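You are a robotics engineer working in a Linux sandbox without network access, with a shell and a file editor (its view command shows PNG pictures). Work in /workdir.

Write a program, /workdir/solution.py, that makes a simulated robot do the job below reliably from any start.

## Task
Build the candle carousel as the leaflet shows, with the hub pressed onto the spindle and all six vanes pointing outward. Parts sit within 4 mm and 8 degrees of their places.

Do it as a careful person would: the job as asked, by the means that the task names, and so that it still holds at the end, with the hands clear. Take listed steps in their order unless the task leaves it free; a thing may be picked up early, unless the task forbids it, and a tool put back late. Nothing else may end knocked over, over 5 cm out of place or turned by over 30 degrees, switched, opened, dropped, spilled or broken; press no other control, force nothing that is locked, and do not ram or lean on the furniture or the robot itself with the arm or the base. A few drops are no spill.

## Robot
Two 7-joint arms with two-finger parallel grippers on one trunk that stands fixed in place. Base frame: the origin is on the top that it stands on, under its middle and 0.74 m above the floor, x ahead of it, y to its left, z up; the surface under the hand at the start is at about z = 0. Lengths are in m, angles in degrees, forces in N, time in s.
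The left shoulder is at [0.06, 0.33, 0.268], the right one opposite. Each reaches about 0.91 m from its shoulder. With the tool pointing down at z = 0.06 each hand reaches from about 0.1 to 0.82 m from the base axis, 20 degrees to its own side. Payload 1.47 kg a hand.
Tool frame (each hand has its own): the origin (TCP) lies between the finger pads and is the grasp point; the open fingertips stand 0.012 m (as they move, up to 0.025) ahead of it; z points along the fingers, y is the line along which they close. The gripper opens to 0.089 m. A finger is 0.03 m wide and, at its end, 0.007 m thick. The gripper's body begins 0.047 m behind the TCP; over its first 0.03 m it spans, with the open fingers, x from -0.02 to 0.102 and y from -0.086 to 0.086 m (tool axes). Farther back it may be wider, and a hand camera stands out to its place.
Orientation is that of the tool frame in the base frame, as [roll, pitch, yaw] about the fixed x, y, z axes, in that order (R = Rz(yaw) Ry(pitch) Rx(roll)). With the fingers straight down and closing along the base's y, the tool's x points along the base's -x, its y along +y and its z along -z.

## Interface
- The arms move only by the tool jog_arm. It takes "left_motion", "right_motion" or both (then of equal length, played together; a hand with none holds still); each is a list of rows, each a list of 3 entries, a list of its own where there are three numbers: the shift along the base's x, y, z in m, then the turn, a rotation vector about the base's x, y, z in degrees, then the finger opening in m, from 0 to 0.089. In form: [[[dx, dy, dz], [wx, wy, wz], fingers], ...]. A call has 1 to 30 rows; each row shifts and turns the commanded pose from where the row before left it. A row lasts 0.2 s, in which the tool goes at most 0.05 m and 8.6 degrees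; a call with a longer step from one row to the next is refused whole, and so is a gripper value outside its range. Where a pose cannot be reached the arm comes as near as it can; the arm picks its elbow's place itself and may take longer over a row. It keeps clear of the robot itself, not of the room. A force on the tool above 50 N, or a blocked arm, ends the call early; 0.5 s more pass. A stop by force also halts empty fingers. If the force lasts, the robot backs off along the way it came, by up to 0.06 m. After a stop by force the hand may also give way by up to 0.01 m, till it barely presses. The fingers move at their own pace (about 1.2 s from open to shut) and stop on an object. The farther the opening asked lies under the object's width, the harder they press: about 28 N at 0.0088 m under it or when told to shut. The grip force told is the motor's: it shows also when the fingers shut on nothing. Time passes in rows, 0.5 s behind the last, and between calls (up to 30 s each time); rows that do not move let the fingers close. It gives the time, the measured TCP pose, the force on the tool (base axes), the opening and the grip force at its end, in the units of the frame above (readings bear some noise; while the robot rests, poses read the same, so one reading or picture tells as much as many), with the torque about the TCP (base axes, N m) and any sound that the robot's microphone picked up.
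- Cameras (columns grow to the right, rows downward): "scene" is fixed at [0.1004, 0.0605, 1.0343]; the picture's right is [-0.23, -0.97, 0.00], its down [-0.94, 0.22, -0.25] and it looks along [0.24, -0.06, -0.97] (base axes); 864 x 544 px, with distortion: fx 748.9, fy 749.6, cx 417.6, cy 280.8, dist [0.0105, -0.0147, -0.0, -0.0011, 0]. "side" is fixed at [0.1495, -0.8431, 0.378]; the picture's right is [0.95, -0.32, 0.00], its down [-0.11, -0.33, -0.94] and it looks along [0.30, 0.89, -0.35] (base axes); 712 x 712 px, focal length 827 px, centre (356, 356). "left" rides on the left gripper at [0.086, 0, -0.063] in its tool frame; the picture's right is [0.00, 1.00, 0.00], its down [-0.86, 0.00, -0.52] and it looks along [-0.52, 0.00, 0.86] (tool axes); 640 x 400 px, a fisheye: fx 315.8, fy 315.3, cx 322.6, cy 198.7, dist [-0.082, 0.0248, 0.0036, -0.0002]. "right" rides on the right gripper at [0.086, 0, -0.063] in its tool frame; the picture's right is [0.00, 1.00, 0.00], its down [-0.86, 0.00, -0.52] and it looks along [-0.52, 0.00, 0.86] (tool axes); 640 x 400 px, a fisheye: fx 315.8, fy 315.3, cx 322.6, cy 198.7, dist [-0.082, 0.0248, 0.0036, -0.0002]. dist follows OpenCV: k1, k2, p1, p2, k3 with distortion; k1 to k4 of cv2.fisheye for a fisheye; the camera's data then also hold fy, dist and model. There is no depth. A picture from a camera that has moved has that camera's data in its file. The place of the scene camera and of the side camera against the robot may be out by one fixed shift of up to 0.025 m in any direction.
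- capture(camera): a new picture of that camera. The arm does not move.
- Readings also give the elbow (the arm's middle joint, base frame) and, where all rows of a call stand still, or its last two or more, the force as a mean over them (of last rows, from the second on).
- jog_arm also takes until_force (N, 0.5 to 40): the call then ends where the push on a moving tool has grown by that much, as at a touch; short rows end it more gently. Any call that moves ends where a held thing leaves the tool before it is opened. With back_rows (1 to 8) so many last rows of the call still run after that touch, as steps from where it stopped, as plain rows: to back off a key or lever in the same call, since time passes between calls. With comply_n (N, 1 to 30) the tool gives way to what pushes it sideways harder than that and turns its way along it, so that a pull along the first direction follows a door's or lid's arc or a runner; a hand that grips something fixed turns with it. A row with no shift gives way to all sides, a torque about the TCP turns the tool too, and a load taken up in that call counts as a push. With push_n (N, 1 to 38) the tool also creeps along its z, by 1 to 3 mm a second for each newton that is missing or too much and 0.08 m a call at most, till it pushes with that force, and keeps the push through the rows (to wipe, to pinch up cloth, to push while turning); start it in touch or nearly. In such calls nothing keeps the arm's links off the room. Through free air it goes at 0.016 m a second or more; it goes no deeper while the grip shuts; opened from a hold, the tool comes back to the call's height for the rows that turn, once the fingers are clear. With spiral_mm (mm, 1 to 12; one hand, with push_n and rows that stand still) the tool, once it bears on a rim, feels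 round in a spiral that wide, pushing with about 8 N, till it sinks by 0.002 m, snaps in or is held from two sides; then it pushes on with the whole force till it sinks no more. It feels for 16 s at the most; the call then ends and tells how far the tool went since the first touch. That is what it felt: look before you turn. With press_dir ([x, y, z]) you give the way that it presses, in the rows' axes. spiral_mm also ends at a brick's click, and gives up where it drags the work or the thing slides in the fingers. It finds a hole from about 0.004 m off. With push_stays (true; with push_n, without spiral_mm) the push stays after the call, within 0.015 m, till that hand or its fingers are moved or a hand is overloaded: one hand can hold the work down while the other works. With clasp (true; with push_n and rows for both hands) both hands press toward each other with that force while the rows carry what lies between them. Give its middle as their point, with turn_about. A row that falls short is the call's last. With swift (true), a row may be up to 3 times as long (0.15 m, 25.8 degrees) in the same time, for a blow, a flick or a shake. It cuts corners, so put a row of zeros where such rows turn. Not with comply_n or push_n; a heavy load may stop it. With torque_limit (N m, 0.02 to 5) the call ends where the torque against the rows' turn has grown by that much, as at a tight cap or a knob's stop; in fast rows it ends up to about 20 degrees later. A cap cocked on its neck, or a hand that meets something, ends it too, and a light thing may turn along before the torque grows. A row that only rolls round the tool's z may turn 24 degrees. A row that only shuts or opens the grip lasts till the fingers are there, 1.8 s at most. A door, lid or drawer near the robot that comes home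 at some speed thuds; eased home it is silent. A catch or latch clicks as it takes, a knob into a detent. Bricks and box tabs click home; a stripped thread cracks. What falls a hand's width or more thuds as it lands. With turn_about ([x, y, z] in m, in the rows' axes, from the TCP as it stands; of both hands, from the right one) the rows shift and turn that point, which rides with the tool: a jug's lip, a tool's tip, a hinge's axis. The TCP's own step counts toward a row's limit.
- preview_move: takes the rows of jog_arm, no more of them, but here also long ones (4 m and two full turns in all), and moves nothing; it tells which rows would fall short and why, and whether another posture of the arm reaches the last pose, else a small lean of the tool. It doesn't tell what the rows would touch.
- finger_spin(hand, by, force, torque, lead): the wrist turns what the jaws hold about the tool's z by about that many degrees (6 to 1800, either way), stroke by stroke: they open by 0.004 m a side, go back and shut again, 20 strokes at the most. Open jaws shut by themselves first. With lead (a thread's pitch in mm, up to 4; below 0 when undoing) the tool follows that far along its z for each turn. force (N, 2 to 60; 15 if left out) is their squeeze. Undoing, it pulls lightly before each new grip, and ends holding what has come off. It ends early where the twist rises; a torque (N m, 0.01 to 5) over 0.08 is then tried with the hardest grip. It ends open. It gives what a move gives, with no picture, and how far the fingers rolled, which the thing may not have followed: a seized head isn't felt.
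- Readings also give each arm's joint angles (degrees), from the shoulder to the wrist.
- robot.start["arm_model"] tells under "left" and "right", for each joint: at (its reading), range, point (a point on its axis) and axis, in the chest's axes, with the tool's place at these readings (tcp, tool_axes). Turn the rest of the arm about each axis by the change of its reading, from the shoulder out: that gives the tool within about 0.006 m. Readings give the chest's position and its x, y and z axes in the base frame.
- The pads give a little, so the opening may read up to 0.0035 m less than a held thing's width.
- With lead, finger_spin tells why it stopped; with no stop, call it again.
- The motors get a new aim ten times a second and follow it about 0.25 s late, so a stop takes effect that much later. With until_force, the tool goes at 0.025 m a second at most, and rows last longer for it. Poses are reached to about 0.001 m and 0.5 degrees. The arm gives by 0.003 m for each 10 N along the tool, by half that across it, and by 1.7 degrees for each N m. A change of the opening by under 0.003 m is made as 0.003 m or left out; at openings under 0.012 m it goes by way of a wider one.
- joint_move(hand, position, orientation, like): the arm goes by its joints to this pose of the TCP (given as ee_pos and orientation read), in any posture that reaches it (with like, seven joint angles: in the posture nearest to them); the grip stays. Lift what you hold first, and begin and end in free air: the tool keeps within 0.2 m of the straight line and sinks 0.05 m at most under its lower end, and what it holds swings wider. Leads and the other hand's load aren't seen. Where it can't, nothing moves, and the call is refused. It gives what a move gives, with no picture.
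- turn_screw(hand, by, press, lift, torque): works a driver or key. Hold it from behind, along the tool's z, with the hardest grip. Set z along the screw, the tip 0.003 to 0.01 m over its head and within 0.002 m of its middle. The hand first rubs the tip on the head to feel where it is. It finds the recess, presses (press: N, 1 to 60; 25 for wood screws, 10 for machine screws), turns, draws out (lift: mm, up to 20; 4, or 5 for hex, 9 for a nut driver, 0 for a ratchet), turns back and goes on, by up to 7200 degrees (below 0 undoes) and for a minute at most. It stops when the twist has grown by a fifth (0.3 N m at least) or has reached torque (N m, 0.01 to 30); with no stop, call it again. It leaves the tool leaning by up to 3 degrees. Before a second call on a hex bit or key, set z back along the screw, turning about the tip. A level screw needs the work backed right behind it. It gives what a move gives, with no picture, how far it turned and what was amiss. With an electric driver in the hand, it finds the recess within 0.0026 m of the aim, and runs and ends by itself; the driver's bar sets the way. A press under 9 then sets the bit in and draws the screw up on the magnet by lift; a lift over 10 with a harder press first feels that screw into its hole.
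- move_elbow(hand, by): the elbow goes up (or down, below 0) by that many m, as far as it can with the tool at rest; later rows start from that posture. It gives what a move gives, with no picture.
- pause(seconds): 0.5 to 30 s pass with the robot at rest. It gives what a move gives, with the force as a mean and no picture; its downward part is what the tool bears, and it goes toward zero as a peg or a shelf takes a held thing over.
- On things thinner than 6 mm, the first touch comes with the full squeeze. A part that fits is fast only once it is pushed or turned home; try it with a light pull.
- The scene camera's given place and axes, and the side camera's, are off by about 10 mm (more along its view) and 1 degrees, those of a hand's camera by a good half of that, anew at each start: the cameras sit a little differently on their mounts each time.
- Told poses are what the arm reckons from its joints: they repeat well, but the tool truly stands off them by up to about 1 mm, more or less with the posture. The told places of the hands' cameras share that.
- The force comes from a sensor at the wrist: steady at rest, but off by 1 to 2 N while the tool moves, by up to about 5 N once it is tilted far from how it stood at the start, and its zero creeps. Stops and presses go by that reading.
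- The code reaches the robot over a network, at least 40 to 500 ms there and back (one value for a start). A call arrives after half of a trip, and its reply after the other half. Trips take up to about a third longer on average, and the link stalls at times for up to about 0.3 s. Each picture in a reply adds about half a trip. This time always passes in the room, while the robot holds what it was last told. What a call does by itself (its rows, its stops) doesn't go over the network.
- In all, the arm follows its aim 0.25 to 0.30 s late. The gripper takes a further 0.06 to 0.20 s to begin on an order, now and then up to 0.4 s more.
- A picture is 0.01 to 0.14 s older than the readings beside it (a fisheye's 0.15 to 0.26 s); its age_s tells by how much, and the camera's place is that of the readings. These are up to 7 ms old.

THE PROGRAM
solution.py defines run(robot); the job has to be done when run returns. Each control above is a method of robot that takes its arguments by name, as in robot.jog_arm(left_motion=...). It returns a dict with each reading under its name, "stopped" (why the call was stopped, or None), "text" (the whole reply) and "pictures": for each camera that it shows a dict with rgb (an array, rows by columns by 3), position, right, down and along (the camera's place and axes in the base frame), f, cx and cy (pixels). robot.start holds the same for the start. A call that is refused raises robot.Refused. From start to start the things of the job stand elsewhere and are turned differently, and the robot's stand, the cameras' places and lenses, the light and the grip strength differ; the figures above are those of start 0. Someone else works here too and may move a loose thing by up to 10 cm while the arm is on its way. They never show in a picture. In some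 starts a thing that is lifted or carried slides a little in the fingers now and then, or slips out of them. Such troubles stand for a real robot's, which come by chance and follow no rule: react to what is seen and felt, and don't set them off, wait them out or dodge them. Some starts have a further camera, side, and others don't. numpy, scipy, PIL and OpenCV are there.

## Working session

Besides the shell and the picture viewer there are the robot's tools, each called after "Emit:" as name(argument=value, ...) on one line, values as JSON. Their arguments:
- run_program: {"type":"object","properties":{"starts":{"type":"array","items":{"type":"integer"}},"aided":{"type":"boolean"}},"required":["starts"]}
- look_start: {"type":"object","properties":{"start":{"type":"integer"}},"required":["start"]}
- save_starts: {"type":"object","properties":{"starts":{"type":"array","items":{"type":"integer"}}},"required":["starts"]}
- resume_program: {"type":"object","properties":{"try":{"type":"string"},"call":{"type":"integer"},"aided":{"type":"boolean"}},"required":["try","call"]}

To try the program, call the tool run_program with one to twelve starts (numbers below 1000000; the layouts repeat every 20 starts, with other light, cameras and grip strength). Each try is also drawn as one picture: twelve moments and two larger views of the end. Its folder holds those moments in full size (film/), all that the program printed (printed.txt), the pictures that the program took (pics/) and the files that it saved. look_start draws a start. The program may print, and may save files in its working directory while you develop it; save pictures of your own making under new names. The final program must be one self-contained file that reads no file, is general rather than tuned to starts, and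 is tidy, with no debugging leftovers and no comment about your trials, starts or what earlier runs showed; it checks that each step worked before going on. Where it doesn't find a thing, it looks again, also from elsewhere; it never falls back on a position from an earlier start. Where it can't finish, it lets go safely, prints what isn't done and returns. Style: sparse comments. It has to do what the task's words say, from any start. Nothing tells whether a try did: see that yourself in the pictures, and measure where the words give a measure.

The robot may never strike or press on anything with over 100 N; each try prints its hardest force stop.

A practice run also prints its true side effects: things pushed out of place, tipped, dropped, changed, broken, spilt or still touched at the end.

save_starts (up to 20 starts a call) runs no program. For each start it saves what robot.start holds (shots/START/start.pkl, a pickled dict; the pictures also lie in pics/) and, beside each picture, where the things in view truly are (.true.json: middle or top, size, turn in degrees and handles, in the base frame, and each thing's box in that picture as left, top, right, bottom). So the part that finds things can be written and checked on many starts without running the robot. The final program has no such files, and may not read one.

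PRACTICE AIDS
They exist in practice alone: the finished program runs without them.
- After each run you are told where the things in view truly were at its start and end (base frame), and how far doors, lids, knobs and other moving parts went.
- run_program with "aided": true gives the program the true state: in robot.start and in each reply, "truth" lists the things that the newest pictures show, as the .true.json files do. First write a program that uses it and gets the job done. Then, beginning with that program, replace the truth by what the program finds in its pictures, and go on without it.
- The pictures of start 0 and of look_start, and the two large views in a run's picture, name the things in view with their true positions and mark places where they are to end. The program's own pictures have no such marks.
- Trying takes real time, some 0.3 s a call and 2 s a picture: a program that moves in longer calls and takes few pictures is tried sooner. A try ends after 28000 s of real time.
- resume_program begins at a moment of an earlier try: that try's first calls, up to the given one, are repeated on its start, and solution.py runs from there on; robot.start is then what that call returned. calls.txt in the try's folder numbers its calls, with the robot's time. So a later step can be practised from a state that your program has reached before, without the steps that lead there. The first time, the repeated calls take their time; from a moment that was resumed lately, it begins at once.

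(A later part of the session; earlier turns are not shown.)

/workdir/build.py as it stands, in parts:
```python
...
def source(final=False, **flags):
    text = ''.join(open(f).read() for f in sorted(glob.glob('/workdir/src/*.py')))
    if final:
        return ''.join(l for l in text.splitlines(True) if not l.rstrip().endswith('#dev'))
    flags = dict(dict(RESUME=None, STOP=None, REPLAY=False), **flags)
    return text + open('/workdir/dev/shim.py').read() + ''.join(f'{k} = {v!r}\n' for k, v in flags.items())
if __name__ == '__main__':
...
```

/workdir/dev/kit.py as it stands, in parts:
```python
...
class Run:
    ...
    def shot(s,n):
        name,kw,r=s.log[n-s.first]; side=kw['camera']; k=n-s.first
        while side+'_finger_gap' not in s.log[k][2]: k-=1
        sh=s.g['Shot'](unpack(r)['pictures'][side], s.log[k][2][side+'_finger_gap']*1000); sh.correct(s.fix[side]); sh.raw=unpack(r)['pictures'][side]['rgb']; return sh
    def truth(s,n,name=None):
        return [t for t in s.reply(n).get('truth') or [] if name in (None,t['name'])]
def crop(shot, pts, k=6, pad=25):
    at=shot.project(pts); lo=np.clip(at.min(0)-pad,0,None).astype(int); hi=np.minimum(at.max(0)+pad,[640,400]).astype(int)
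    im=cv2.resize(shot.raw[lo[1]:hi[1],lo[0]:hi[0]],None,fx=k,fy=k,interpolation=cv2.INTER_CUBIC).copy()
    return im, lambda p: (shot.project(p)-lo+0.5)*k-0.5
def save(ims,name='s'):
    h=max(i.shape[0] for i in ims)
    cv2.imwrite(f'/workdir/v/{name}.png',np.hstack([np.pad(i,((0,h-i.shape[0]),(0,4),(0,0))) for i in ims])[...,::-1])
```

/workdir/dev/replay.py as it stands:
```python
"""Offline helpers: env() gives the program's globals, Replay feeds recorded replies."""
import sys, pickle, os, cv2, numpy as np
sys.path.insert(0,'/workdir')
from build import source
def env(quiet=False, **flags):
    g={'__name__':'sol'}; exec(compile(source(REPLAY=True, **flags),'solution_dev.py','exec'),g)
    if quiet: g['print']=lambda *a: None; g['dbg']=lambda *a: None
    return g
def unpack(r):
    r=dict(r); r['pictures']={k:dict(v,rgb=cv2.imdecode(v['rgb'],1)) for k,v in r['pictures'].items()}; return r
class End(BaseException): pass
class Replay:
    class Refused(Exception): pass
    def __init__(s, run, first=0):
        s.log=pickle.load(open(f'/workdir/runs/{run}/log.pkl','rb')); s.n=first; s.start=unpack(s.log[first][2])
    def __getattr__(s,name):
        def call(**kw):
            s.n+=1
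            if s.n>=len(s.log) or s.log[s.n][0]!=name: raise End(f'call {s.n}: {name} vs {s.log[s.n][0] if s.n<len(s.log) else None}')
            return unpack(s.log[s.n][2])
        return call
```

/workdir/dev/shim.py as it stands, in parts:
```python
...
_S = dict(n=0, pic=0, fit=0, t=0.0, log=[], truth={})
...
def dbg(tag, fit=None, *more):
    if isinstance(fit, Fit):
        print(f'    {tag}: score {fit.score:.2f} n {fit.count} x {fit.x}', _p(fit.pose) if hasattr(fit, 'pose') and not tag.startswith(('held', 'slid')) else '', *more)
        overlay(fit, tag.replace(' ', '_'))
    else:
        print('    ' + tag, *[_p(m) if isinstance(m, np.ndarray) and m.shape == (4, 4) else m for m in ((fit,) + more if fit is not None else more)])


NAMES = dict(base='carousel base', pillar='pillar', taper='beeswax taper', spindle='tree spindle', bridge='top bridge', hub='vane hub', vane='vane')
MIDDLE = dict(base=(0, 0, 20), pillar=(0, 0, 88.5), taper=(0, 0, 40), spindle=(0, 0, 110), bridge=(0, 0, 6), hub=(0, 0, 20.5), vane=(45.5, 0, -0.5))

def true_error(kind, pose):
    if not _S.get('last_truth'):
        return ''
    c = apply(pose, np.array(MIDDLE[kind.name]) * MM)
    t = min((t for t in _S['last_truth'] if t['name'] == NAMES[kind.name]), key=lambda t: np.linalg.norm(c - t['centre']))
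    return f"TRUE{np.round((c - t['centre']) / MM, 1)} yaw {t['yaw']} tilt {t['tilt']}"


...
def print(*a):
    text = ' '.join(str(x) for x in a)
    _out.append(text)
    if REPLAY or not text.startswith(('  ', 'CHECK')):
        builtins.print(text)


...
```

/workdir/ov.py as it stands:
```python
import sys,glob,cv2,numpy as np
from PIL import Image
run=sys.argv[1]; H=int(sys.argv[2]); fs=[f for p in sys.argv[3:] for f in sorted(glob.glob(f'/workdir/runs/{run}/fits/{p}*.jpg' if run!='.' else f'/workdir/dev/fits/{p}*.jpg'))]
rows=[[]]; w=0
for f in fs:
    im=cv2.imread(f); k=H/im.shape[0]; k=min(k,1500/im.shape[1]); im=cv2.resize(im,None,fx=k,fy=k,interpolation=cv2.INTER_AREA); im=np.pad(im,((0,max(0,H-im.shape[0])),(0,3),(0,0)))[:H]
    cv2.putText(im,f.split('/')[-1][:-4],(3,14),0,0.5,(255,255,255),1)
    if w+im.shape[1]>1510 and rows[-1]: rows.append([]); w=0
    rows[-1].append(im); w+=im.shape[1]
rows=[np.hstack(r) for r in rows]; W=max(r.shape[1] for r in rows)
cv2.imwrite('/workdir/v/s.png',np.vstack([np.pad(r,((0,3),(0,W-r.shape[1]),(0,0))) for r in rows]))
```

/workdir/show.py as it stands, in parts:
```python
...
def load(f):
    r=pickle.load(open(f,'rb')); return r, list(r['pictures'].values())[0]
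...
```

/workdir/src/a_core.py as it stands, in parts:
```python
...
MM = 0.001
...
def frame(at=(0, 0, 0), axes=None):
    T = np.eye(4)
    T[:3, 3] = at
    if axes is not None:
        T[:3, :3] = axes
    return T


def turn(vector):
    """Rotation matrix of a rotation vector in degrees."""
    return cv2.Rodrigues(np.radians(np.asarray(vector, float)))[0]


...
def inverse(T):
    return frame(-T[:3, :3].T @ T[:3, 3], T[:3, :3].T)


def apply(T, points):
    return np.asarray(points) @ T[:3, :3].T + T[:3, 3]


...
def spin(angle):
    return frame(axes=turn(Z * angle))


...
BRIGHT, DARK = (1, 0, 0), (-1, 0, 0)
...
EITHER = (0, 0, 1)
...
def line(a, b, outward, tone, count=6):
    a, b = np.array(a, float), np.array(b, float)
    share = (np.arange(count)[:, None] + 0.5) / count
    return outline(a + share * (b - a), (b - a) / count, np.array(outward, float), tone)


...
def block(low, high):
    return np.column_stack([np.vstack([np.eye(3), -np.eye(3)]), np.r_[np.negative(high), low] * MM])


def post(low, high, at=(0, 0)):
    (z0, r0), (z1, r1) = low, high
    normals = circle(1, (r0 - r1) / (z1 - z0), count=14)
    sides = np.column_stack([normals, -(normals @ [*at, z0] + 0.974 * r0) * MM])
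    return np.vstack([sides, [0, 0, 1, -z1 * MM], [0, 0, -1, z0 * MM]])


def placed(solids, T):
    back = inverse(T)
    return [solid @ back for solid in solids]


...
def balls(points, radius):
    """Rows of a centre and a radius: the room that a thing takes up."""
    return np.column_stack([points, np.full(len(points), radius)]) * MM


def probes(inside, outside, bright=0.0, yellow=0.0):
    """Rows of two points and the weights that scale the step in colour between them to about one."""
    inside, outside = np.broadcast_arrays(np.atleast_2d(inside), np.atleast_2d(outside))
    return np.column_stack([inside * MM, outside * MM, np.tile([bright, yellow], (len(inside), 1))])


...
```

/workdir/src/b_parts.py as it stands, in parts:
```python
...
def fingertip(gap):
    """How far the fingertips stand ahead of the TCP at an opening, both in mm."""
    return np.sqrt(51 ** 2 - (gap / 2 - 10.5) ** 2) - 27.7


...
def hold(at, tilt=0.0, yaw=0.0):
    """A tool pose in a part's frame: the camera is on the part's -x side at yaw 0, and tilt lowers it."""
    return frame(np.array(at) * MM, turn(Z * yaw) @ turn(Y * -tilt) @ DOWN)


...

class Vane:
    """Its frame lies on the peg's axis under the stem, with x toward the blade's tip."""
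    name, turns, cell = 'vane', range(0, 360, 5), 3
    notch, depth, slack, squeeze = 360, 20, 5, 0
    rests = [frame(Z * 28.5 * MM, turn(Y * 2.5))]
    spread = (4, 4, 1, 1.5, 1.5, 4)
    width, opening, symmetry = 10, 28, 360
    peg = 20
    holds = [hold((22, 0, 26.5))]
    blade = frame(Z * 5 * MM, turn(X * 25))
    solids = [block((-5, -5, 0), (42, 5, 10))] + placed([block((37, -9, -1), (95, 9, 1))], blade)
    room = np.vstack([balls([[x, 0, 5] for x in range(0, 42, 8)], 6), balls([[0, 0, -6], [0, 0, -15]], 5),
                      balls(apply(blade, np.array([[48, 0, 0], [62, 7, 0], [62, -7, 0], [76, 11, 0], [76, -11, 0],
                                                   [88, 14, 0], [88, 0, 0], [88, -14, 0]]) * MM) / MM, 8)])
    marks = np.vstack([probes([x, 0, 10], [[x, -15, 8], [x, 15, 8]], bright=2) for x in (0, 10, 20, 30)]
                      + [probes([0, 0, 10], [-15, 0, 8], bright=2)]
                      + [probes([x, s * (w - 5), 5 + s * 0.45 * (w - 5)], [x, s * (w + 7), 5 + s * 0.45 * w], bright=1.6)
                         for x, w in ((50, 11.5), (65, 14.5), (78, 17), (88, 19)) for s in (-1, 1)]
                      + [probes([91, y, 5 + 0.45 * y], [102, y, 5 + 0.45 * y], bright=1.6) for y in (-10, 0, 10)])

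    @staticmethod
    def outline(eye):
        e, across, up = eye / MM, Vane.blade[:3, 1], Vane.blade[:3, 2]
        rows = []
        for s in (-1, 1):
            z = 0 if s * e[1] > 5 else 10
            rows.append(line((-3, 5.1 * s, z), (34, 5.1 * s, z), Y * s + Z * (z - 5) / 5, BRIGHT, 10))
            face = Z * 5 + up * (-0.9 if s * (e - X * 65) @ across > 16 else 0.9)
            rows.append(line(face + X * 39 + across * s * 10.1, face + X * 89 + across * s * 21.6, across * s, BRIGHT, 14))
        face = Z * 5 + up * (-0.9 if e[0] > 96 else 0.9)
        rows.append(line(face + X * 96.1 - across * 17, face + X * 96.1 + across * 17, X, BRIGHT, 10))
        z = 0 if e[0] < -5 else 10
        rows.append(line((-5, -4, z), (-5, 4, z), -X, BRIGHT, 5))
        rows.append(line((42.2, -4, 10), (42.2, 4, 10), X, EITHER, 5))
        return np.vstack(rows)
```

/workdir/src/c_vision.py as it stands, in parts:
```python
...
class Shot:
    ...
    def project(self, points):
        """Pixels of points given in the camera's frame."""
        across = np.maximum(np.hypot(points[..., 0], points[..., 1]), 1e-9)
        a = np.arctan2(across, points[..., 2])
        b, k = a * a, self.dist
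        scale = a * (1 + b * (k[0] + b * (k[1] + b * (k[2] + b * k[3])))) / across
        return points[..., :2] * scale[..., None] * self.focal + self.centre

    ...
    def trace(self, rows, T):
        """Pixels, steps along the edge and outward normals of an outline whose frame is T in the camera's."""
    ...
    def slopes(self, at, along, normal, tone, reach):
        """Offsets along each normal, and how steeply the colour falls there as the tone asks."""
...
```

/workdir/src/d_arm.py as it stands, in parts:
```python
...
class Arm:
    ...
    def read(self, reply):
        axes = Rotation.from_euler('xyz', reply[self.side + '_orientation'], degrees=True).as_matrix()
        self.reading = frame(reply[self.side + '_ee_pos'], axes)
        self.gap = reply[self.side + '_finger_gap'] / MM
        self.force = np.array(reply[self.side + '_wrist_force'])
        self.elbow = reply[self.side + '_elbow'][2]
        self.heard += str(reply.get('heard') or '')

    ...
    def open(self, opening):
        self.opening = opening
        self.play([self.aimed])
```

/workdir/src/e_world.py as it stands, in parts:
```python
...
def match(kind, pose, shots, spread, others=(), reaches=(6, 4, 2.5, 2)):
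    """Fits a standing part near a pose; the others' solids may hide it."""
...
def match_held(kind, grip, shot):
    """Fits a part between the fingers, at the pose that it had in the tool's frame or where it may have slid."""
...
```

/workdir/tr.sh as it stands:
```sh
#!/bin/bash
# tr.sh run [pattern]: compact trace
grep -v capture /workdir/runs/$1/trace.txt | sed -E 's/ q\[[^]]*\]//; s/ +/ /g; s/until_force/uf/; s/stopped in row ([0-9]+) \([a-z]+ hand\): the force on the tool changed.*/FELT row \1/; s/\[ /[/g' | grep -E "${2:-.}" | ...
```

Emit:
resume_program(try="runs/009_start0", call=252, aided=true)

```text
start 0: the program ran to its end; ended at 664 s after 51 calls; force stops 0; side effects: spin vane is still touched; picture: runs/012_start0/film.png
truly, at the start (base frame, m): carousel base middle [0.386, -0.025, 0.02], turned -96.0 degrees; pillar middle [0.44, 0.385, 0.094], turned -90.0 degrees; pillar middle [0.44, 0.335, 0.094], turned -90.0 degrees; beeswax taper middle [0.44, 0.28, 0.044], turned -90.0 degrees; beeswax taper middle [0.44, 0.238, 0.044], turned -90.0 degrees; beeswax taper middle [0.44, 0.196, 0.044], turned -90.0 degrees; beeswax taper middle [0.44, 0.154, 0.044], turned -90.0 degrees; tree spindle middle [0.295, 0.35, 0.114], turned -90.0 degrees; top bridge middle [0.236, 0.236, 0.006], turned -31.0 degrees; vane middle [0.273, -0.206, 0.026], turned -90.0 degrees; vane middle [0.335, -0.206, 0.026], turned -90.0 degrees; vane middle [0.397, -0.206, 0.026], turned -90.0 degrees; vane middle [0.273, -0.348, 0.026], turned -90.0 degrees; vane middle [0.335, -0.348, 0.026], turned -90.0 degrees; vane middle [0.397, -0.348, 0.026], turned -90.0 degrees; vane hub middle [0.177, 0.053, 0.021], turned -120.0 degrees
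truly, at the end (base frame, m): carousel base middle [0.386, -0.025, 0.02], turned -96.0 degrees; pillar middle [0.393, 0.037, 0.096], turned -141.0 degrees; pillar middle [0.379, -0.086, 0.096], turned -142.0 degrees; beeswax taper middle [0.335, 0.039, 0.062], turned 21.0 degrees; beeswax taper middle [0.45, 0.027, 0.062], turned -21.0 degrees; beeswax taper middle [0.437, -0.089, 0.062], turned -33.0 degrees; beeswax taper middle [0.322, -0.076, 0.062], turned 177.0 degrees; tree spindle middle [0.386, -0.024, 0.116], turned -142.0 degrees; top bridge middle [0.386, -0.024, 0.172], turned 84.0 degrees; vane middle [0.273, -0.206, 0.026], turned -90.0 degrees; vane middle [0.335, -0.206, 0.026], turned -90.0 degrees; vane middle [0.397, -0.206, 0.026], turned -90.0 degrees; vane middle [0.273, -0.348, 0.026], turned -90.0 degrees; vane middle [0.335, -0.348, 0.026], turned -90.0 degrees; vane middle [0.335, -0.05, 0.333], turned -180.0 degrees; vane hub middle [0.387, -0.024, 0.223], turned -99.0 degrees
calls 303 pics 10 wall 116 cpu 1
```

```bash
cd /workdir && W=200 ./tr.sh 012_start0
```

```text
 #253 t577 jog l 1r p[385.8 -23.6 225.9] o[179.9 -0.1 -155.8] F[-0.2 -0.2 0.2] gap 69.9/0 e0.56 
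 #254 t578 jog l 4r p[385.9 -23. 258.3] o[179.9 -0.1 -155.8] F[-0.2 -0.1 0. ] gap 69.9/0 e0.56 
 hub: score 0.69 n 75 x [-0.01 0.06 -0.02 -0.33 0.18 0.04] [386.43 -24. 203.15] yaw 24.2 lean [-0.47 0.11] TRUE[0.5 -0.8 -0.3] yaw -96.0 tilt 0
 #256 t580 jog l 2r p[386.7 -23.2 263.5] o[179.9 -0.2 -155.8] F[-0.2 -0.2 0. ] gap 69.9/0 e0.56 
 #257 t582 jog l 1r p[386.7 -23.2 263.4] o[179.9 -0.2 -155.8] F[-0.4 -0.3 0. ] gap 35.9/0 e0.56 
 #258 t585 jog l 9r {'uf': 4} p[386.7 -23.4 251.5] o[180. -0.2 -155.8] F[-0.3 -0.2 2.1] gap 35.9/0 e0.56 
 #259 t587 jog l 1r p[386.6 -23.1 252.3] o[180. 0.1 -155.8] F[-0.3 -0.5 3.9] gap 16.0/28 e0.56 
 #260 t588 jog l 1r p[387.2 -24. 252.3] o[180. 0.1 -155.8] F[-0.6 0. 7.3] gap 16.0/28 e0.56 
 press TRUE[-0.5 0.2 -0.3] yaw -98.0 tilt 0
 #261 t589 jog l 1r p[386.7 -23.5 252.2] o[-179.8 0.1 -155.8] F[-0.5 -0.1 9.7] gap 16.0/28 e0.56 
 press TRUE[-0.5 0.2 -0.3] yaw -98.0 tilt 0
 #262 t590 jog l 1r p[387. -22.9 251.9] o[-179.7 0.1 -155.8] F[-0.5 0. 12.5] gap 16.0/28 e0.56 
 press TRUE[-0.5 -0.8 -0.3] yaw -98.0 tilt 0
 #263 t592 jog l 1r p[387.7 -23.5 252.1] o[-179.5 0.2 -155.8] F[-0.4 0. 15.1] gap 16.0/28 e0.56 
 press TRUE[-1.5 0.2 -0.3] yaw -98.0 tilt 1
 #264 t593 jog l 1r p[386.6 -23.3 252. ] o[-179.4 0.2 -155.8] F[-0.2 0. 16.9] gap 16.0/28 e0.56 
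 press TRUE[-0.5 0.2 0.7] yaw -98.0 tilt 1
 #265 t594 jog l 1r p[386.4 -23.5 251.2] o[-179.4 0.1 -155.8] F[-0.7 0.3 18.9] gap 16.0/28 e0.56 heard: snap
 press TRUE[-0.5 0.2 0.7] yaw -98.0 tilt 0
 #266 t595 jog l 1r p[386.5 -23.8 251.1] o[-179.4 0.1 -155.8] F[-0.9 0.4 21.3] gap 16.0/28 e0.56 
 press TRUE[-0.5 0.2 0.7] yaw -98.0 tilt 0
 #267 t596 jog l 1r p[386.9 -23.5 251.1] o[-179.3 -0.1 -155.8] F[-1.2 0.6 24.4] gap 16.0/28 e0.56 
 press TRUE[-0.5 0.2 0.7] yaw -98.0 tilt 0
 #268 t597 jog l 1r p[387.3 -23.3 251. ] o[-179.3 -0.1 -155.8] F[-1.5 0.7 27.8] gap 16.0/28 e0.56 
 press TRUE[-0.5 0.2 0.7] yaw -98.0 tilt 1
 #269 t598 jog l 1r p[387.2 -23.4 251. ] o[-179.3 -0.1 -155.8] F[-1.8 1.2 30.8] gap 16.0/28 e0.56 
 press TRUE[-0.5 0.2 0.7] yaw -98.0 tilt 0
 #270 t600 jog l 1r p[386.6 -23.4 250.9] o[-179.2 0. -155.8] F[-1.5 1.1 33.8] gap 16.0/28 e0.56 
 press TRUE[-0.5 0.2 0.7] yaw -98.0 tilt 0
 #271 t601 jog l 1r p[386.6 -23. 250.9] o[-179.1 -0.1 -155.8] F[-1.9 1.4 36.9] gap 16.0/28 e0.56 
 press TRUE[-0.5 0.2 1.7] yaw -98.0 tilt 1
 #272 t602 jog l 1r p[386.7 -23.6 250.9] o[-179.2 0. -155.8] F[-2.3 1.7 39.8] gap 16.0/28 e0.56 
 press TRUE[-0.5 1.2 1.7] yaw -98.0 tilt 0
 #273 t603 jog l 1r p[387.5 -23.6 250.8] o[-179.2 -0.2 -155.8] F[-2.6 2. 43.2] gap 16.0/28 e0.56 
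 press TRUE[-1.5 0.2 1.7] yaw -98.0 tilt 0
 #274 t606 jog l 9r p[387.1 -23.5 251. ] o[180. -0.1 -155.8] F[-0.5 -0.9 2.8] gap 16.0/28 e0.56 
 #275 t607 jog l 1r p[387.2 -23.1 250.4] o[-180. -0.2 -155.7] F[-0.4 -0.3 0.7] gap 35.7/0 e0.56 
 #276 t609 jog l 4r p[387. -23.3 285.9] o[180. -0.1 -155.8] F[-0.2 -0.3 0. ] gap 35.7/0 e0.56 
 #277 t611 jog l 1r p[387.1 -23.2 285.6] o[180. -0.1 -155.8] F[-0.3 -0.2 -0.1] gap 80.4/0 e0.56 
 hub: score 0.82 n 95 x [-0.18 0.03 -1.14 -0.14 0.44 -2.69] [386.25 -23.97 202.04] yaw 21.5 lean [-0.27 0.38] TRUE[-0.6 0.1 -0.5] yaw -99.0 tilt 0
 #279 t616 jog l 15r p[389.7 480.9 360. ] o[179.9 0. -50.1] F[-0.4 -0.7 -0.1] gap 80.4/0 e0.53 
 #280 t619 jog r 9r p[395.9 -324.3 110.5] o[179.1 -2.3 89.8] F[-0.2 -0.3 0.8] gap 27.5/0 e0.40 
 vane: score 0.97 n 66 x [0.41 -0.55 0.11 0.12 -1.12 0.03] [396.69 -302.81 28.61] yaw -90.2 lean [2.62 -1.13] TRUE[-0.4 -0.2 0. ] yaw -90.0 tilt 3
 #282 t621 jog r 2r p[396.5 -324.2 94. ] o[178.9 -2.8 90.3] F[-0.2 -0.3 0.8] gap 27.5/0 e0.39 
 #283 t623 jog r 8r {'uf': 8} p[396.7 -324.7 54.8] o[178.9 -2.7 89.7] F[-0.2 -0.2 0.7] gap 27.5/0 e0.39 
 vane: score 0.85 n 55 x [-0.21 -0.21 -0.44 -0.06 -0.84 0.1 ] [396.47 -303.02 28.06] yaw -90.1 lean [2.44 -0.84] TRUE[-0.6 -0.5 -0.4] yaw -90.0 tilt 3
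 #285 t626 jog r 1r p[396.6 -324.6 53.8] o[178.9 -2.8 89.7] F[-0.1 -0.3 0.8] gap 10.1/28 e0.39 
 #286 t627 jog r 4r p[396.4 -324.5 84. ] o[178.9 -2.7 89.7] F[-0.1 -0.5 0.5] gap 10.1/28 e0.39 
 #287 t630 jog r 8r p[396.8 -324.8 334.3] o[178.9 -2.7 89.7] F[-0.1 -0.4 0.6] gap 10.1/28 e0.45 
 #288 t636 jog r 24r p[359.9 -200.6 359.6] o[179.9 0.1 -89.8] F[-0.2 -0.4 0.6] gap 10.1/28 e0.55 
 #289 t639 jog r 13r p[359.8 -50.8 359.8] o[180. 0.1 0.1] F[0. -0.3 0.4] gap 10.1/28 e0.56 
 #291 t645 jog l 20r p[368.7 88.7 443.7] o[-179.8 47.9 90.2] F[0.7 1.5 0.4] gap 88.8/0 e0.54 
 held [379.77 -50.97 332.64] yaw 180.0 lean [-0.01 0.4 ]
 #293 t647 jog l 4r p[370. 79.5 388.9] o[-179.6 68. 91. ] F[1.3 2.2 0.3] gap 88.8/0 e0.54 
 held [379.77 -50.97 332.64] yaw 180.0 lean [-0.01 0.4 ]
 #295 t649 jog l 3r p[369.8 38.1 388.8] o[-179.6 67.9 90.5] F[1.3 2. 0.3] gap 88.8/0 e0.55 
 held [379.77 -50.97 332.64] yaw 180.0 lean [-0.01 0.4 ]
 #297 t652 jog l 5r p[394.1 39.8 380.7] o[179.5 73. 74.9] F[1.5 2.7 0.1] gap 88.8/0 e0.56 
 held [379.77 -50.97 332.64] yaw 180.0 lean [-0.01 0.4 ]
 #299 t655 jog l 5r p[369.6 40.9 366.4] o[-179.1 82.8 91.2] F[1.8 2.7 0.3] gap 88.8/0 e0.55 
 held [379.77 -50.97 332.64] yaw 180.0 lean [-0.01 0.4 ]
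CHECKPOINT 301
 #302 t659 jog l 6r p[369.2 108.6 449.6] o[179.8 48.2 90. ] F[1. 1.4 0.4] gap 88.8/0 e0.54 
 #303 t664 jog l 20r p[389.9 481.1 360.6] o[179.7 0.1 -50.1] F[-0.3 -0.3 0. ] gap 88.8/0 e0.53 
```

```bash
cd /workdir/dev && cat > t8.py <<'EOF'
from kit import *
g=env(True); globals().update({k:v for k,v in g.items() if k not in('print','__name__')})
R=Run(g,'012_start0',252)
grip=pickle.load(open('/workdir/runs/012_start0/grip.pkl','rb'))
W=R.shot(290).tool@grip
ims=[]
for n in (296,300):
    sh=R.shot(n); T=sh.view@W
    P=lambda *p: apply(T,np.array(p,float)*MM)
    im,f=crop(sh,P((-8,0,-20),(100,-10,20),(100,10,-10)),6,6)
    def L(a,b,c=(0,255,0)): q=f(P(a,b)); cv2.line(im,tuple(np.round(q[0]*16).astype(int)),tuple(np.round(q[1]*16).astype(int)),c,1,cv2.LINE_AA,4)
    for s in (-1,):
        for x in (-3.5,3.5): L((x,3.5*s,0),(x,3.5*s,-15))
        L((-3.5,3.5*s,-15),(3.5,3.5*s,-15))
        L((-5,5*s,0),(-5,5*s,10)); L((-5,5*s,10),(42,5*s,10)); L((-5,5*s,0),(42,5*s,0));L((42,5*s,0),(42,5*s,10))
    ims.append(im)
w=max(i.shape[1] for i in ims)
save([np.vstack([np.pad(i,((0,4),(0,w-i.shape[1]),(0,0))) for i in ims])])
EOF
python3 t8.py
```

```text
(no output)
```

View /workdir/v/s.png

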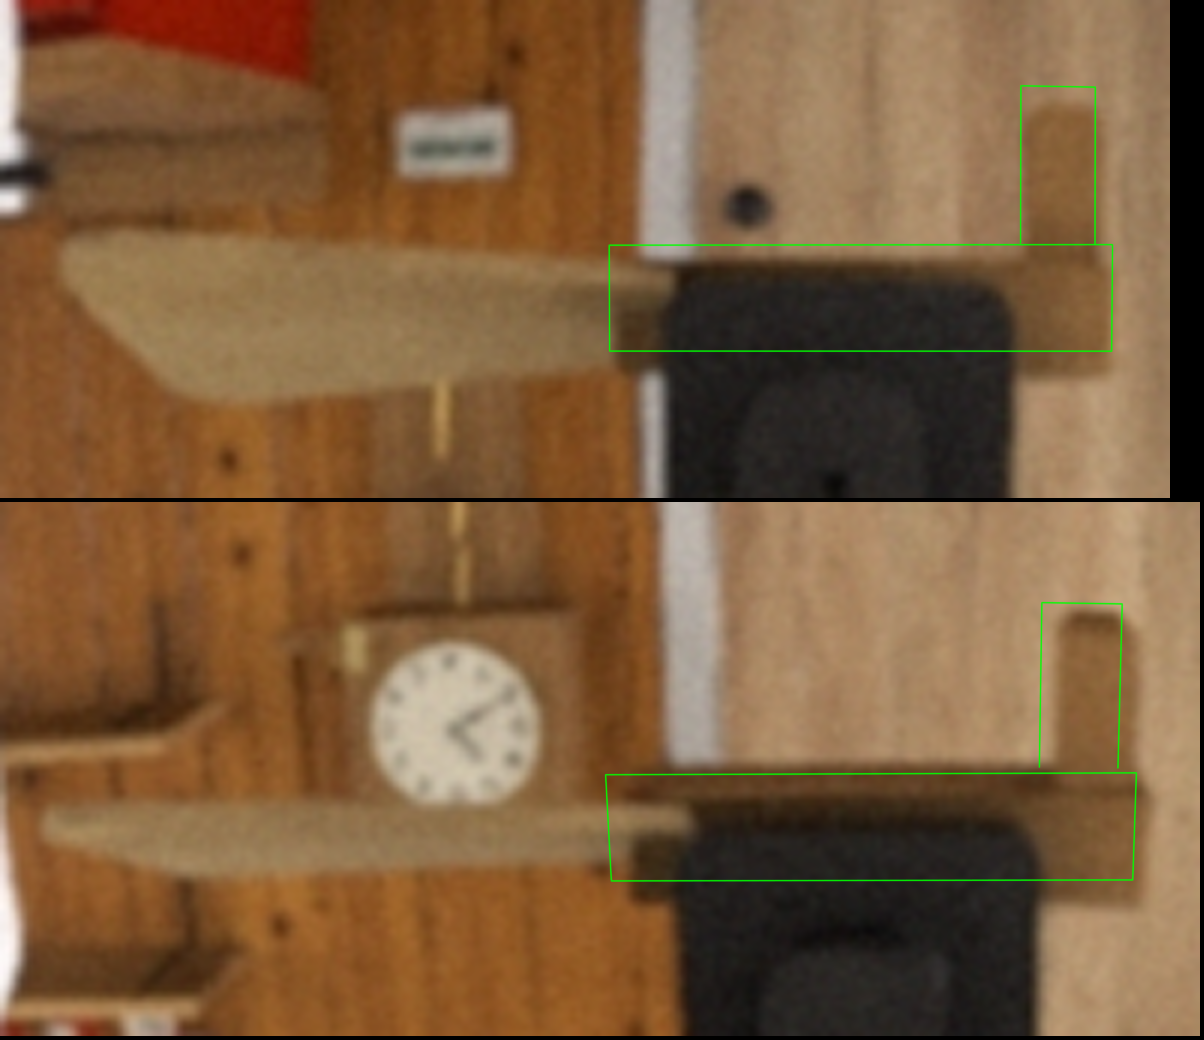

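```bash
cd /workdir/dev && cat > t9.py <<'EOF'
from kit import *
g=env(); globals().update({k:v for k,v in g.items() if k not in('print','__name__')})
R=Run(g,'012_start0',252)
grip=pickle.load(open('/workdir/runs/012_start0/grip.pkl','rb'))
own=R.shot(290); W=own.tool@grip
print('tcp in vane', inverse(grip)[:3,3]/MM)
# measure edge offsets (mm) in each side view, group by group
def meas(sh,T,rows,reach=6):
    at,along,normal=sh.trace(rows,T)
    steps,slope=sh.slopes(at,along,normal,rows[:,9:],reach)
    s=slope.mean(0); i=np.argmax(s[1:-1])+1; o=steps[i]+0.25*(s[i-1]-s[i+1])/(s[i-1]-2*s[i]+s[i+1])
    per=np.mean(np.sum((sh.project(apply(T,rows[:,:3]+rows[:,6:9]*MM))-at)*normal,axis=1))
    return o/per, s[i]
for n in (292,294,296,298,300):
    sh=R.shot(n); T=sh.view@W; e=inverse(T)[:3,3]/MM
    G=dict(pegA=line((-3.4,-3.4,-12),(-3.4,-3.4,-3),-X,EITHER),pegB=line((3.4,-3.4,-12),(3.4,-3.4,-3),X,EITHER),tip=line((-2,-2.4 if e[2]>-15 else 2.4,-15),(2,-2.4 if e[2]>-15 else 2.4,-15),-Z,EITHER),
      front=line((-4.5,-5,2),(-4.5,-5,8),-X,EITHER),top=line((-3,-5 if e[2]<10 else 5,10),(3,-5 if e[2]<10 else 5,10),Z,EITHER),bot=line((8,-5 if e[2]>0 else 5,0),(34,-5 if e[2]>0 else 5,0),-Z,EITHER),end=line((41.5,-5,6),(41.5,-5,9),X,EITHER))
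    print(n,e,{k:'%.2f(%.2f)'%meas(sh,T,r) for k,r in G.items()})
    Tt=sh.view@own.tool; y=-5 if (inverse(Tt)[1,3]<0) else 5; y*=2.2
    G=dict(fA=line((-15,y,8),(-15,y,17),-X,DARK),fB=line((15,y,8),(15,y,17),X,DARK),ftip=line((-8,y,fingertip(10)),(8,y,fingertip(10)),Z,DARK))
    print('    ',{k:'%.2f(%.2f)'%meas(sh,Tt,r) for k,r in G.items()})
T=own.view@W
G=dict(tip=line((-3.4,-2.5,-14.2),(-3.4,2.5,-14.2),-X,BRIGHT),pl=line((-3.4,-3.4,-13),(-3.4,-3.4,-4),-Y,BRIGHT),pr=line((-3.4,3.4,-13),(-3.4,3.4,-4),Y,BRIGHT),
  sl=line((-4.5,-5,2),(-4.5,-5,9),-Y,BRIGHT),sr=line((-4.5,5,2),(-4.5,5,9),Y,BRIGHT),bl=line((-4.5,-4.6,0),(-4.5,-3.9,0),-X,BRIGHT,2),top=line((-4.5,-4,10),(-4.5,4,10),X,EITHER),end=line((41.5,-4,10),(41.5,4,10),X,EITHER))
print({k:'%.2f(%.2f)'%meas(own,T,r,8) for k,r in G.items()})
EOF
python3 t9.py
```

```text
tcp in vane [21.03  0.   26.61]
292 [  14.42 -244.46   90.92] {'pegA': '0.80(0.04)', 'pegB': '4.36(0.05)', 'tip': '-2.30(0.07)', 'front': '3.15(0.04)', 'top': '-0.79(0.06)', 'bot': '-1.37(0.48)', 'end': '-0.19(0.28)'}
     {'fA': '4.69(0.33)', 'fB': '1.33(0.42)', 'ftip': '0.04(0.53)'}
294 [  13.59 -221.91    1.29] {'pegA': '0.91(0.17)', 'pegB': '-0.82(0.09)', 'tip': '-1.30(0.20)', 'front': '0.55(0.29)', 'top': '2.45(0.26)', 'bot': '-1.46(0.42)', 'end': '-0.42(0.37)'}
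     {'fA': '-0.06(0.42)', 'fB': '1.85(0.52)', 'ftip': '2.25(0.59)'}
296 [  13.05 -180.83    1.29] {'pegA': '0.82(0.18)', 'pegB': '-0.05(0.15)', 'tip': '-1.75(0.15)', 'front': '0.49(0.22)', 'top': '2.76(0.31)', 'bot': '-1.62(0.45)', 'end': '-0.08(0.29)'}
     {'fA': '0.08(0.76)', 'fB': '1.52(0.65)', 'ftip': '1.97(0.69)'}
298 [ -33.78 -174.91  -14.38] {'pegA': '1.29(0.34)', 'pegB': '-0.98(0.16)', 'tip': '-2.63(0.10)', 'front': '1.16(0.34)', 'top': '2.84(0.12)', 'bot': '-2.09(0.23)', 'end': '-1.05(0.21)'}
     {'fA': '-0.19(0.37)', 'fB': '1.63(0.33)', 'ftip': '2.85(0.37)'}
300 [  12.44 -165.91  -42.78] {'pegA': '1.69(0.22)', 'pegB': '-1.17(0.22)', 'tip': '-1.84(0.28)', 'front': '1.78(0.26)', 'top': '2.54(0.34)', 'bot': '-1.83(0.36)', 'end': '-1.58(0.33)'}
     {'fA': '-0.53(0.43)', 'fB': '2.26(0.88)', 'ftip': '2.91(0.37)'}
{'tip': '0.44(0.68)', 'pl': '0.45(0.60)', 'pr': '0.02(0.65)', 'sl': '0.04(0.62)', 'sr': '-0.07(0.52)', 'bl': '0.47(0.51)', 'top': '0.18(0.40)', 'end': '0.31(0.16)'}
```

```bash
cd /workdir && for d in runs/006_* runs/007_start0 runs/008_start0; do echo $d $(stat -c '%y' $d/printed.txt | cut -c12-19) $(tail -1 $d/printed.txt | cut -c1-80) $(tail -1 $d/calls.txt); done
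python3 - <<'EOF'
s=open('/workdir/src/b_parts.py').read()
a=s.index("class Vane:")
s=s[:a]+'''class Vane:
    """Its frame lies on the peg's axis under the stem, with x toward the blade's tip."""
    name, turns, cell = 'vane', range(0, 360, 5), 3
    notch, depth, slack, squeeze = 360, 15, 5, 0
    rests = [frame(Z * 28 * MM, turn(Y * 2.5))]
    spread = (4, 4, 1, 1.5, 1.5, 4)
    width, opening, symmetry = 10, 28, 360
    holds = [hold((22, 0, 26.7))]
    blade = frame(Z * 5.5 * MM, turn(X * 25))
    solids = [block((-4.5, -5, 0), (41.5, 5, 11))] + placed([block((37, -9, -1), (95, 9, 1))], blade)
    rack = [post((-28, 30), (0, 30))]
    room = np.vstack([balls([[x, 0, 5.5] for x in range(0, 42, 8)], 6), balls([[0, 0, -4], [0, 0, -11]], 4.5),
                      balls(apply(blade, np.array([[48, 0, 0], [62, 7, 0], [62, -7, 0], [76, 11, 0], [76, -11, 0],
                                                   [88, 14, 0], [88, 0, 0], [88, -14, 0]]) * MM) / MM, 8)])
    marks = np.vstack([probes([x, 0, 11], [[x, -15, 9], [x, 15, 9]], bright=2) for x in (0, 10, 20, 30)]
                      + [probes([0, 0, 11], [-15, 0, 9], bright=2)]
                      + [probes([x, s * (w - 5), 5.5 + s * 0.45 * (w - 5)], [x, s * (w + 7), 5.5 + s * 0.45 * w], bright=1.6)
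                         for x, w in ((50, 11.5), (65, 14.5), (78, 17), (88, 19)) for s in (-1, 1)]
                      + [probes([91, y, 5.5 + 0.45 * y], [102, y, 5.5 + 0.45 * y], bright=1.6) for y in (-10, 0, 10)])

    @staticmethod
    def outline(eye):
        e, across, up = eye / MM, Vane.blade[:3, 1], Vane.blade[:3, 2]
        behind, rows = e[0] < -4.5, []
        for s in (-1, 1):
            z = 0 if s * e[1] > 5 else 11
            rows.append(line((-3, 5.05 * s, z), (34, 5.05 * s, z), Y * s + Z * (z - 5.5) / 5.5, BRIGHT, 10))
            face = Z * 5.5 + up * (-0.9 if s * (e - X * 65) @ across > 16 else 0.9)
            rows.append(line(face + X * 39 + across * s * 10.1, face + X * 89 + across * s * 21.6, across * s, BRIGHT, 14))
            if behind and s * e[1] < 5:
                rows += [line((-4.5, 5 * s, 1.5), (-4.5, 5 * s, 9.5), Y * s, BRIGHT, 4),
                         line((-3.5, 3.55 * s, -13), (-3.5, 3.55 * s, -3.5), Y * s, BRIGHT, 5)]
        face = Z * 5.5 + up * (-0.9 if e[0] > 96 else 0.9)
        rows += [line(face + X * 96.1 - across * 17, face + X * 96.1 + across * 17, X, BRIGHT, 10),
                 line((-4.5, -4, 11), (-4.5, 4, 11), -X, EITHER if behind else BRIGHT, 5), line((41.5, -4, 11), (41.5, 4, 11), X, EITHER, 5)]
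        if behind:
            rows += [line((-4.5, -4.5, 0), (-4.5, 4.5, 0), -X, BRIGHT, 4), line((-3.5, -2.5, -14.1), (-3.5, 2.5, -14.1), -X, BRIGHT, 6)]
        return np.vstack(rows)
'''
open('/workdir/src/b_parts.py','w').write(s)
s=open('/workdir/dev/shim.py').read().replace("vane=(45.5, 0, -0.5)","vane=(46, 0, 0.4)")
open('/workdir/dev/shim.py','w').write(s)
EOF
cd dev && cat > t8.py <<'EOF'
from kit import *
g=env(); globals().update({k:v for k,v in g.items() if k not in('print','__name__')})
for run,first,ns in (('009_start0',217,(268,285,287)),('012_start0',252,(290,))):
    R=Run(g,run,first)
    for n in ns:
        sh=R.shot(n); _S['n']=n; _S['last_truth']=R.truth(n)
        firm,loose=match_held(Vane,inverse(hold((22,0,25 if first==217 else 27))),sh)
        dbg('held',firm,true_error(Vane,sh.tool@firm.pose)); dbg('slid',loose,true_error(Vane,sh.tool@loose.pose))
R=Run(g,'009_start0',217)
for n in (260,263,278,281):
    sh=R.shot(n); _S['n']=n; _S['last_truth']=R.truth(n)
    p=frame([0.273,-0.161,0] if n<270 else [0.397,-0.303,0])@spin(-90)@Vane.rests[0]
    f=match(Vane,p,[sh],Vane.spread,placed(Vane.rack,p)); dbg('vane',f,true_error(Vane,f.pose))
EOF
rm -rf fits; python3 t8.py; cd ..; python3 ov.py . 420 268_held 285_held 290_held 260 263 281
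```

```text
runs/006_start1 12:35:36 calls 36 pics 14 wall 72 cpu 6 36 85.5 s jog_arm
runs/006_start13 12:35:49 calls 36 pics 14 wall 68 cpu 6 36 82.8 s jog_arm
runs/006_start17 12:35:34 calls 36 pics 14 wall 70 cpu 6 36 82.6 s jog_arm
runs/006_start18 12:35:37 calls 36 pics 14 wall 77 cpu 6 36 93.0 s jog_arm
runs/006_start3 12:35:33 calls 36 pics 14 wall 70 cpu 7 36 79.6 s jog_arm
runs/006_start6 12:35:45 calls 36 pics 14 wall 68 cpu 6 36 81.4 s jog_arm
runs/007_start0 13:10:38 calls 121 pics 38 wall 260 cpu 30 121 287.1 s capture
runs/008_start0 13:21:15 calls 220 pics 32 wall 279 cpu 6 220 505.7 s capture
    held: score 0.65 n 32 x [-1.07  0.04  0.94 -0.03  0.99 -0.1 ]  TRUE[-0.2 -0.6  0.9] yaw 24.0 tilt 1
    slid: score 0.71 n 35 x [-2.11  0.04  2.03 -0.02  0.92  0.09]  TRUE[ 0.8 -0.2 -0.2] yaw 24.0 tilt 1
    held: score 0.94 n 46 x [-1.36  0.11  0.28  0.24  1.19 -0.06]  TRUE[-1.2 -1.  -0.3] yaw -156.0 tilt 2
    slid: score 0.96 n 47 x [-1.57  0.07  0.4   0.31  1.39  0.08]  TRUE[-1.4 -1.  -0.5] yaw -156.0 tilt 2
    held: score 0.92 n 45 x [-1.38  0.1   0.28  0.22  1.23 -0.06]  TRUE[-1.3 -0.1 -0.4] yaw -156.0 tilt 3
    slid: score 0.96 n 47 x [-1.6   0.06  0.41  0.29  1.44  0.06]  TRUE[-1.4  0.  -0.6] yaw -156.0 tilt 3
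    held: score 0.92 n 45 x [-0.89  0.02  0.27  0.23 -0.3  -0.04]  TRUE[-1.1  0.1 -0.3] yaw -180.0 tilt 1
    slid: score 0.96 n 46 x [-1.17  0.02  0.57  0.25 -0.38 -0.02]  TRUE[-1.4  0.2 -0.6] yaw -180.0 tilt 1
    vane: score 0.97 n 78 x [-0.08  0.72  0.03 -0.04 -1.57 -0.14] [ 272.92 -160.28   28.03] yaw -90.1 lean [ 2.46 -1.58] TRUE[-0.2 -0.3  0.4] yaw -90.0 tilt 3
    vane: score 0.84 n 67 x [-0.37  0.24 -0.18  0.29 -0.43  0.13] [ 272.63 -160.76   27.82] yaw -89.8 lean [ 2.8  -0.42] TRUE[-0.3 -0.7 -0. ] yaw -90.0 tilt 3
    vane: score 0.92 n 72 x [-0.48  0.62  0.19 -0.04 -1.44 -0.21] [ 396.52 -302.38   28.19] yaw -90.1 lean [ 2.46 -1.45] TRUE[-0.6 -0.4  0.6] yaw -90.0 tilt 3
    vane: score 0.92 n 67 x [-0.49  0.61 -0.02  0.04 -0.75 -0.03] [ 396.51 -302.39   27.98] yaw -90.0 lean [ 2.54 -0.75] TRUE[-0.5 -0.4  0.3] yaw -90.0 tilt 3
```

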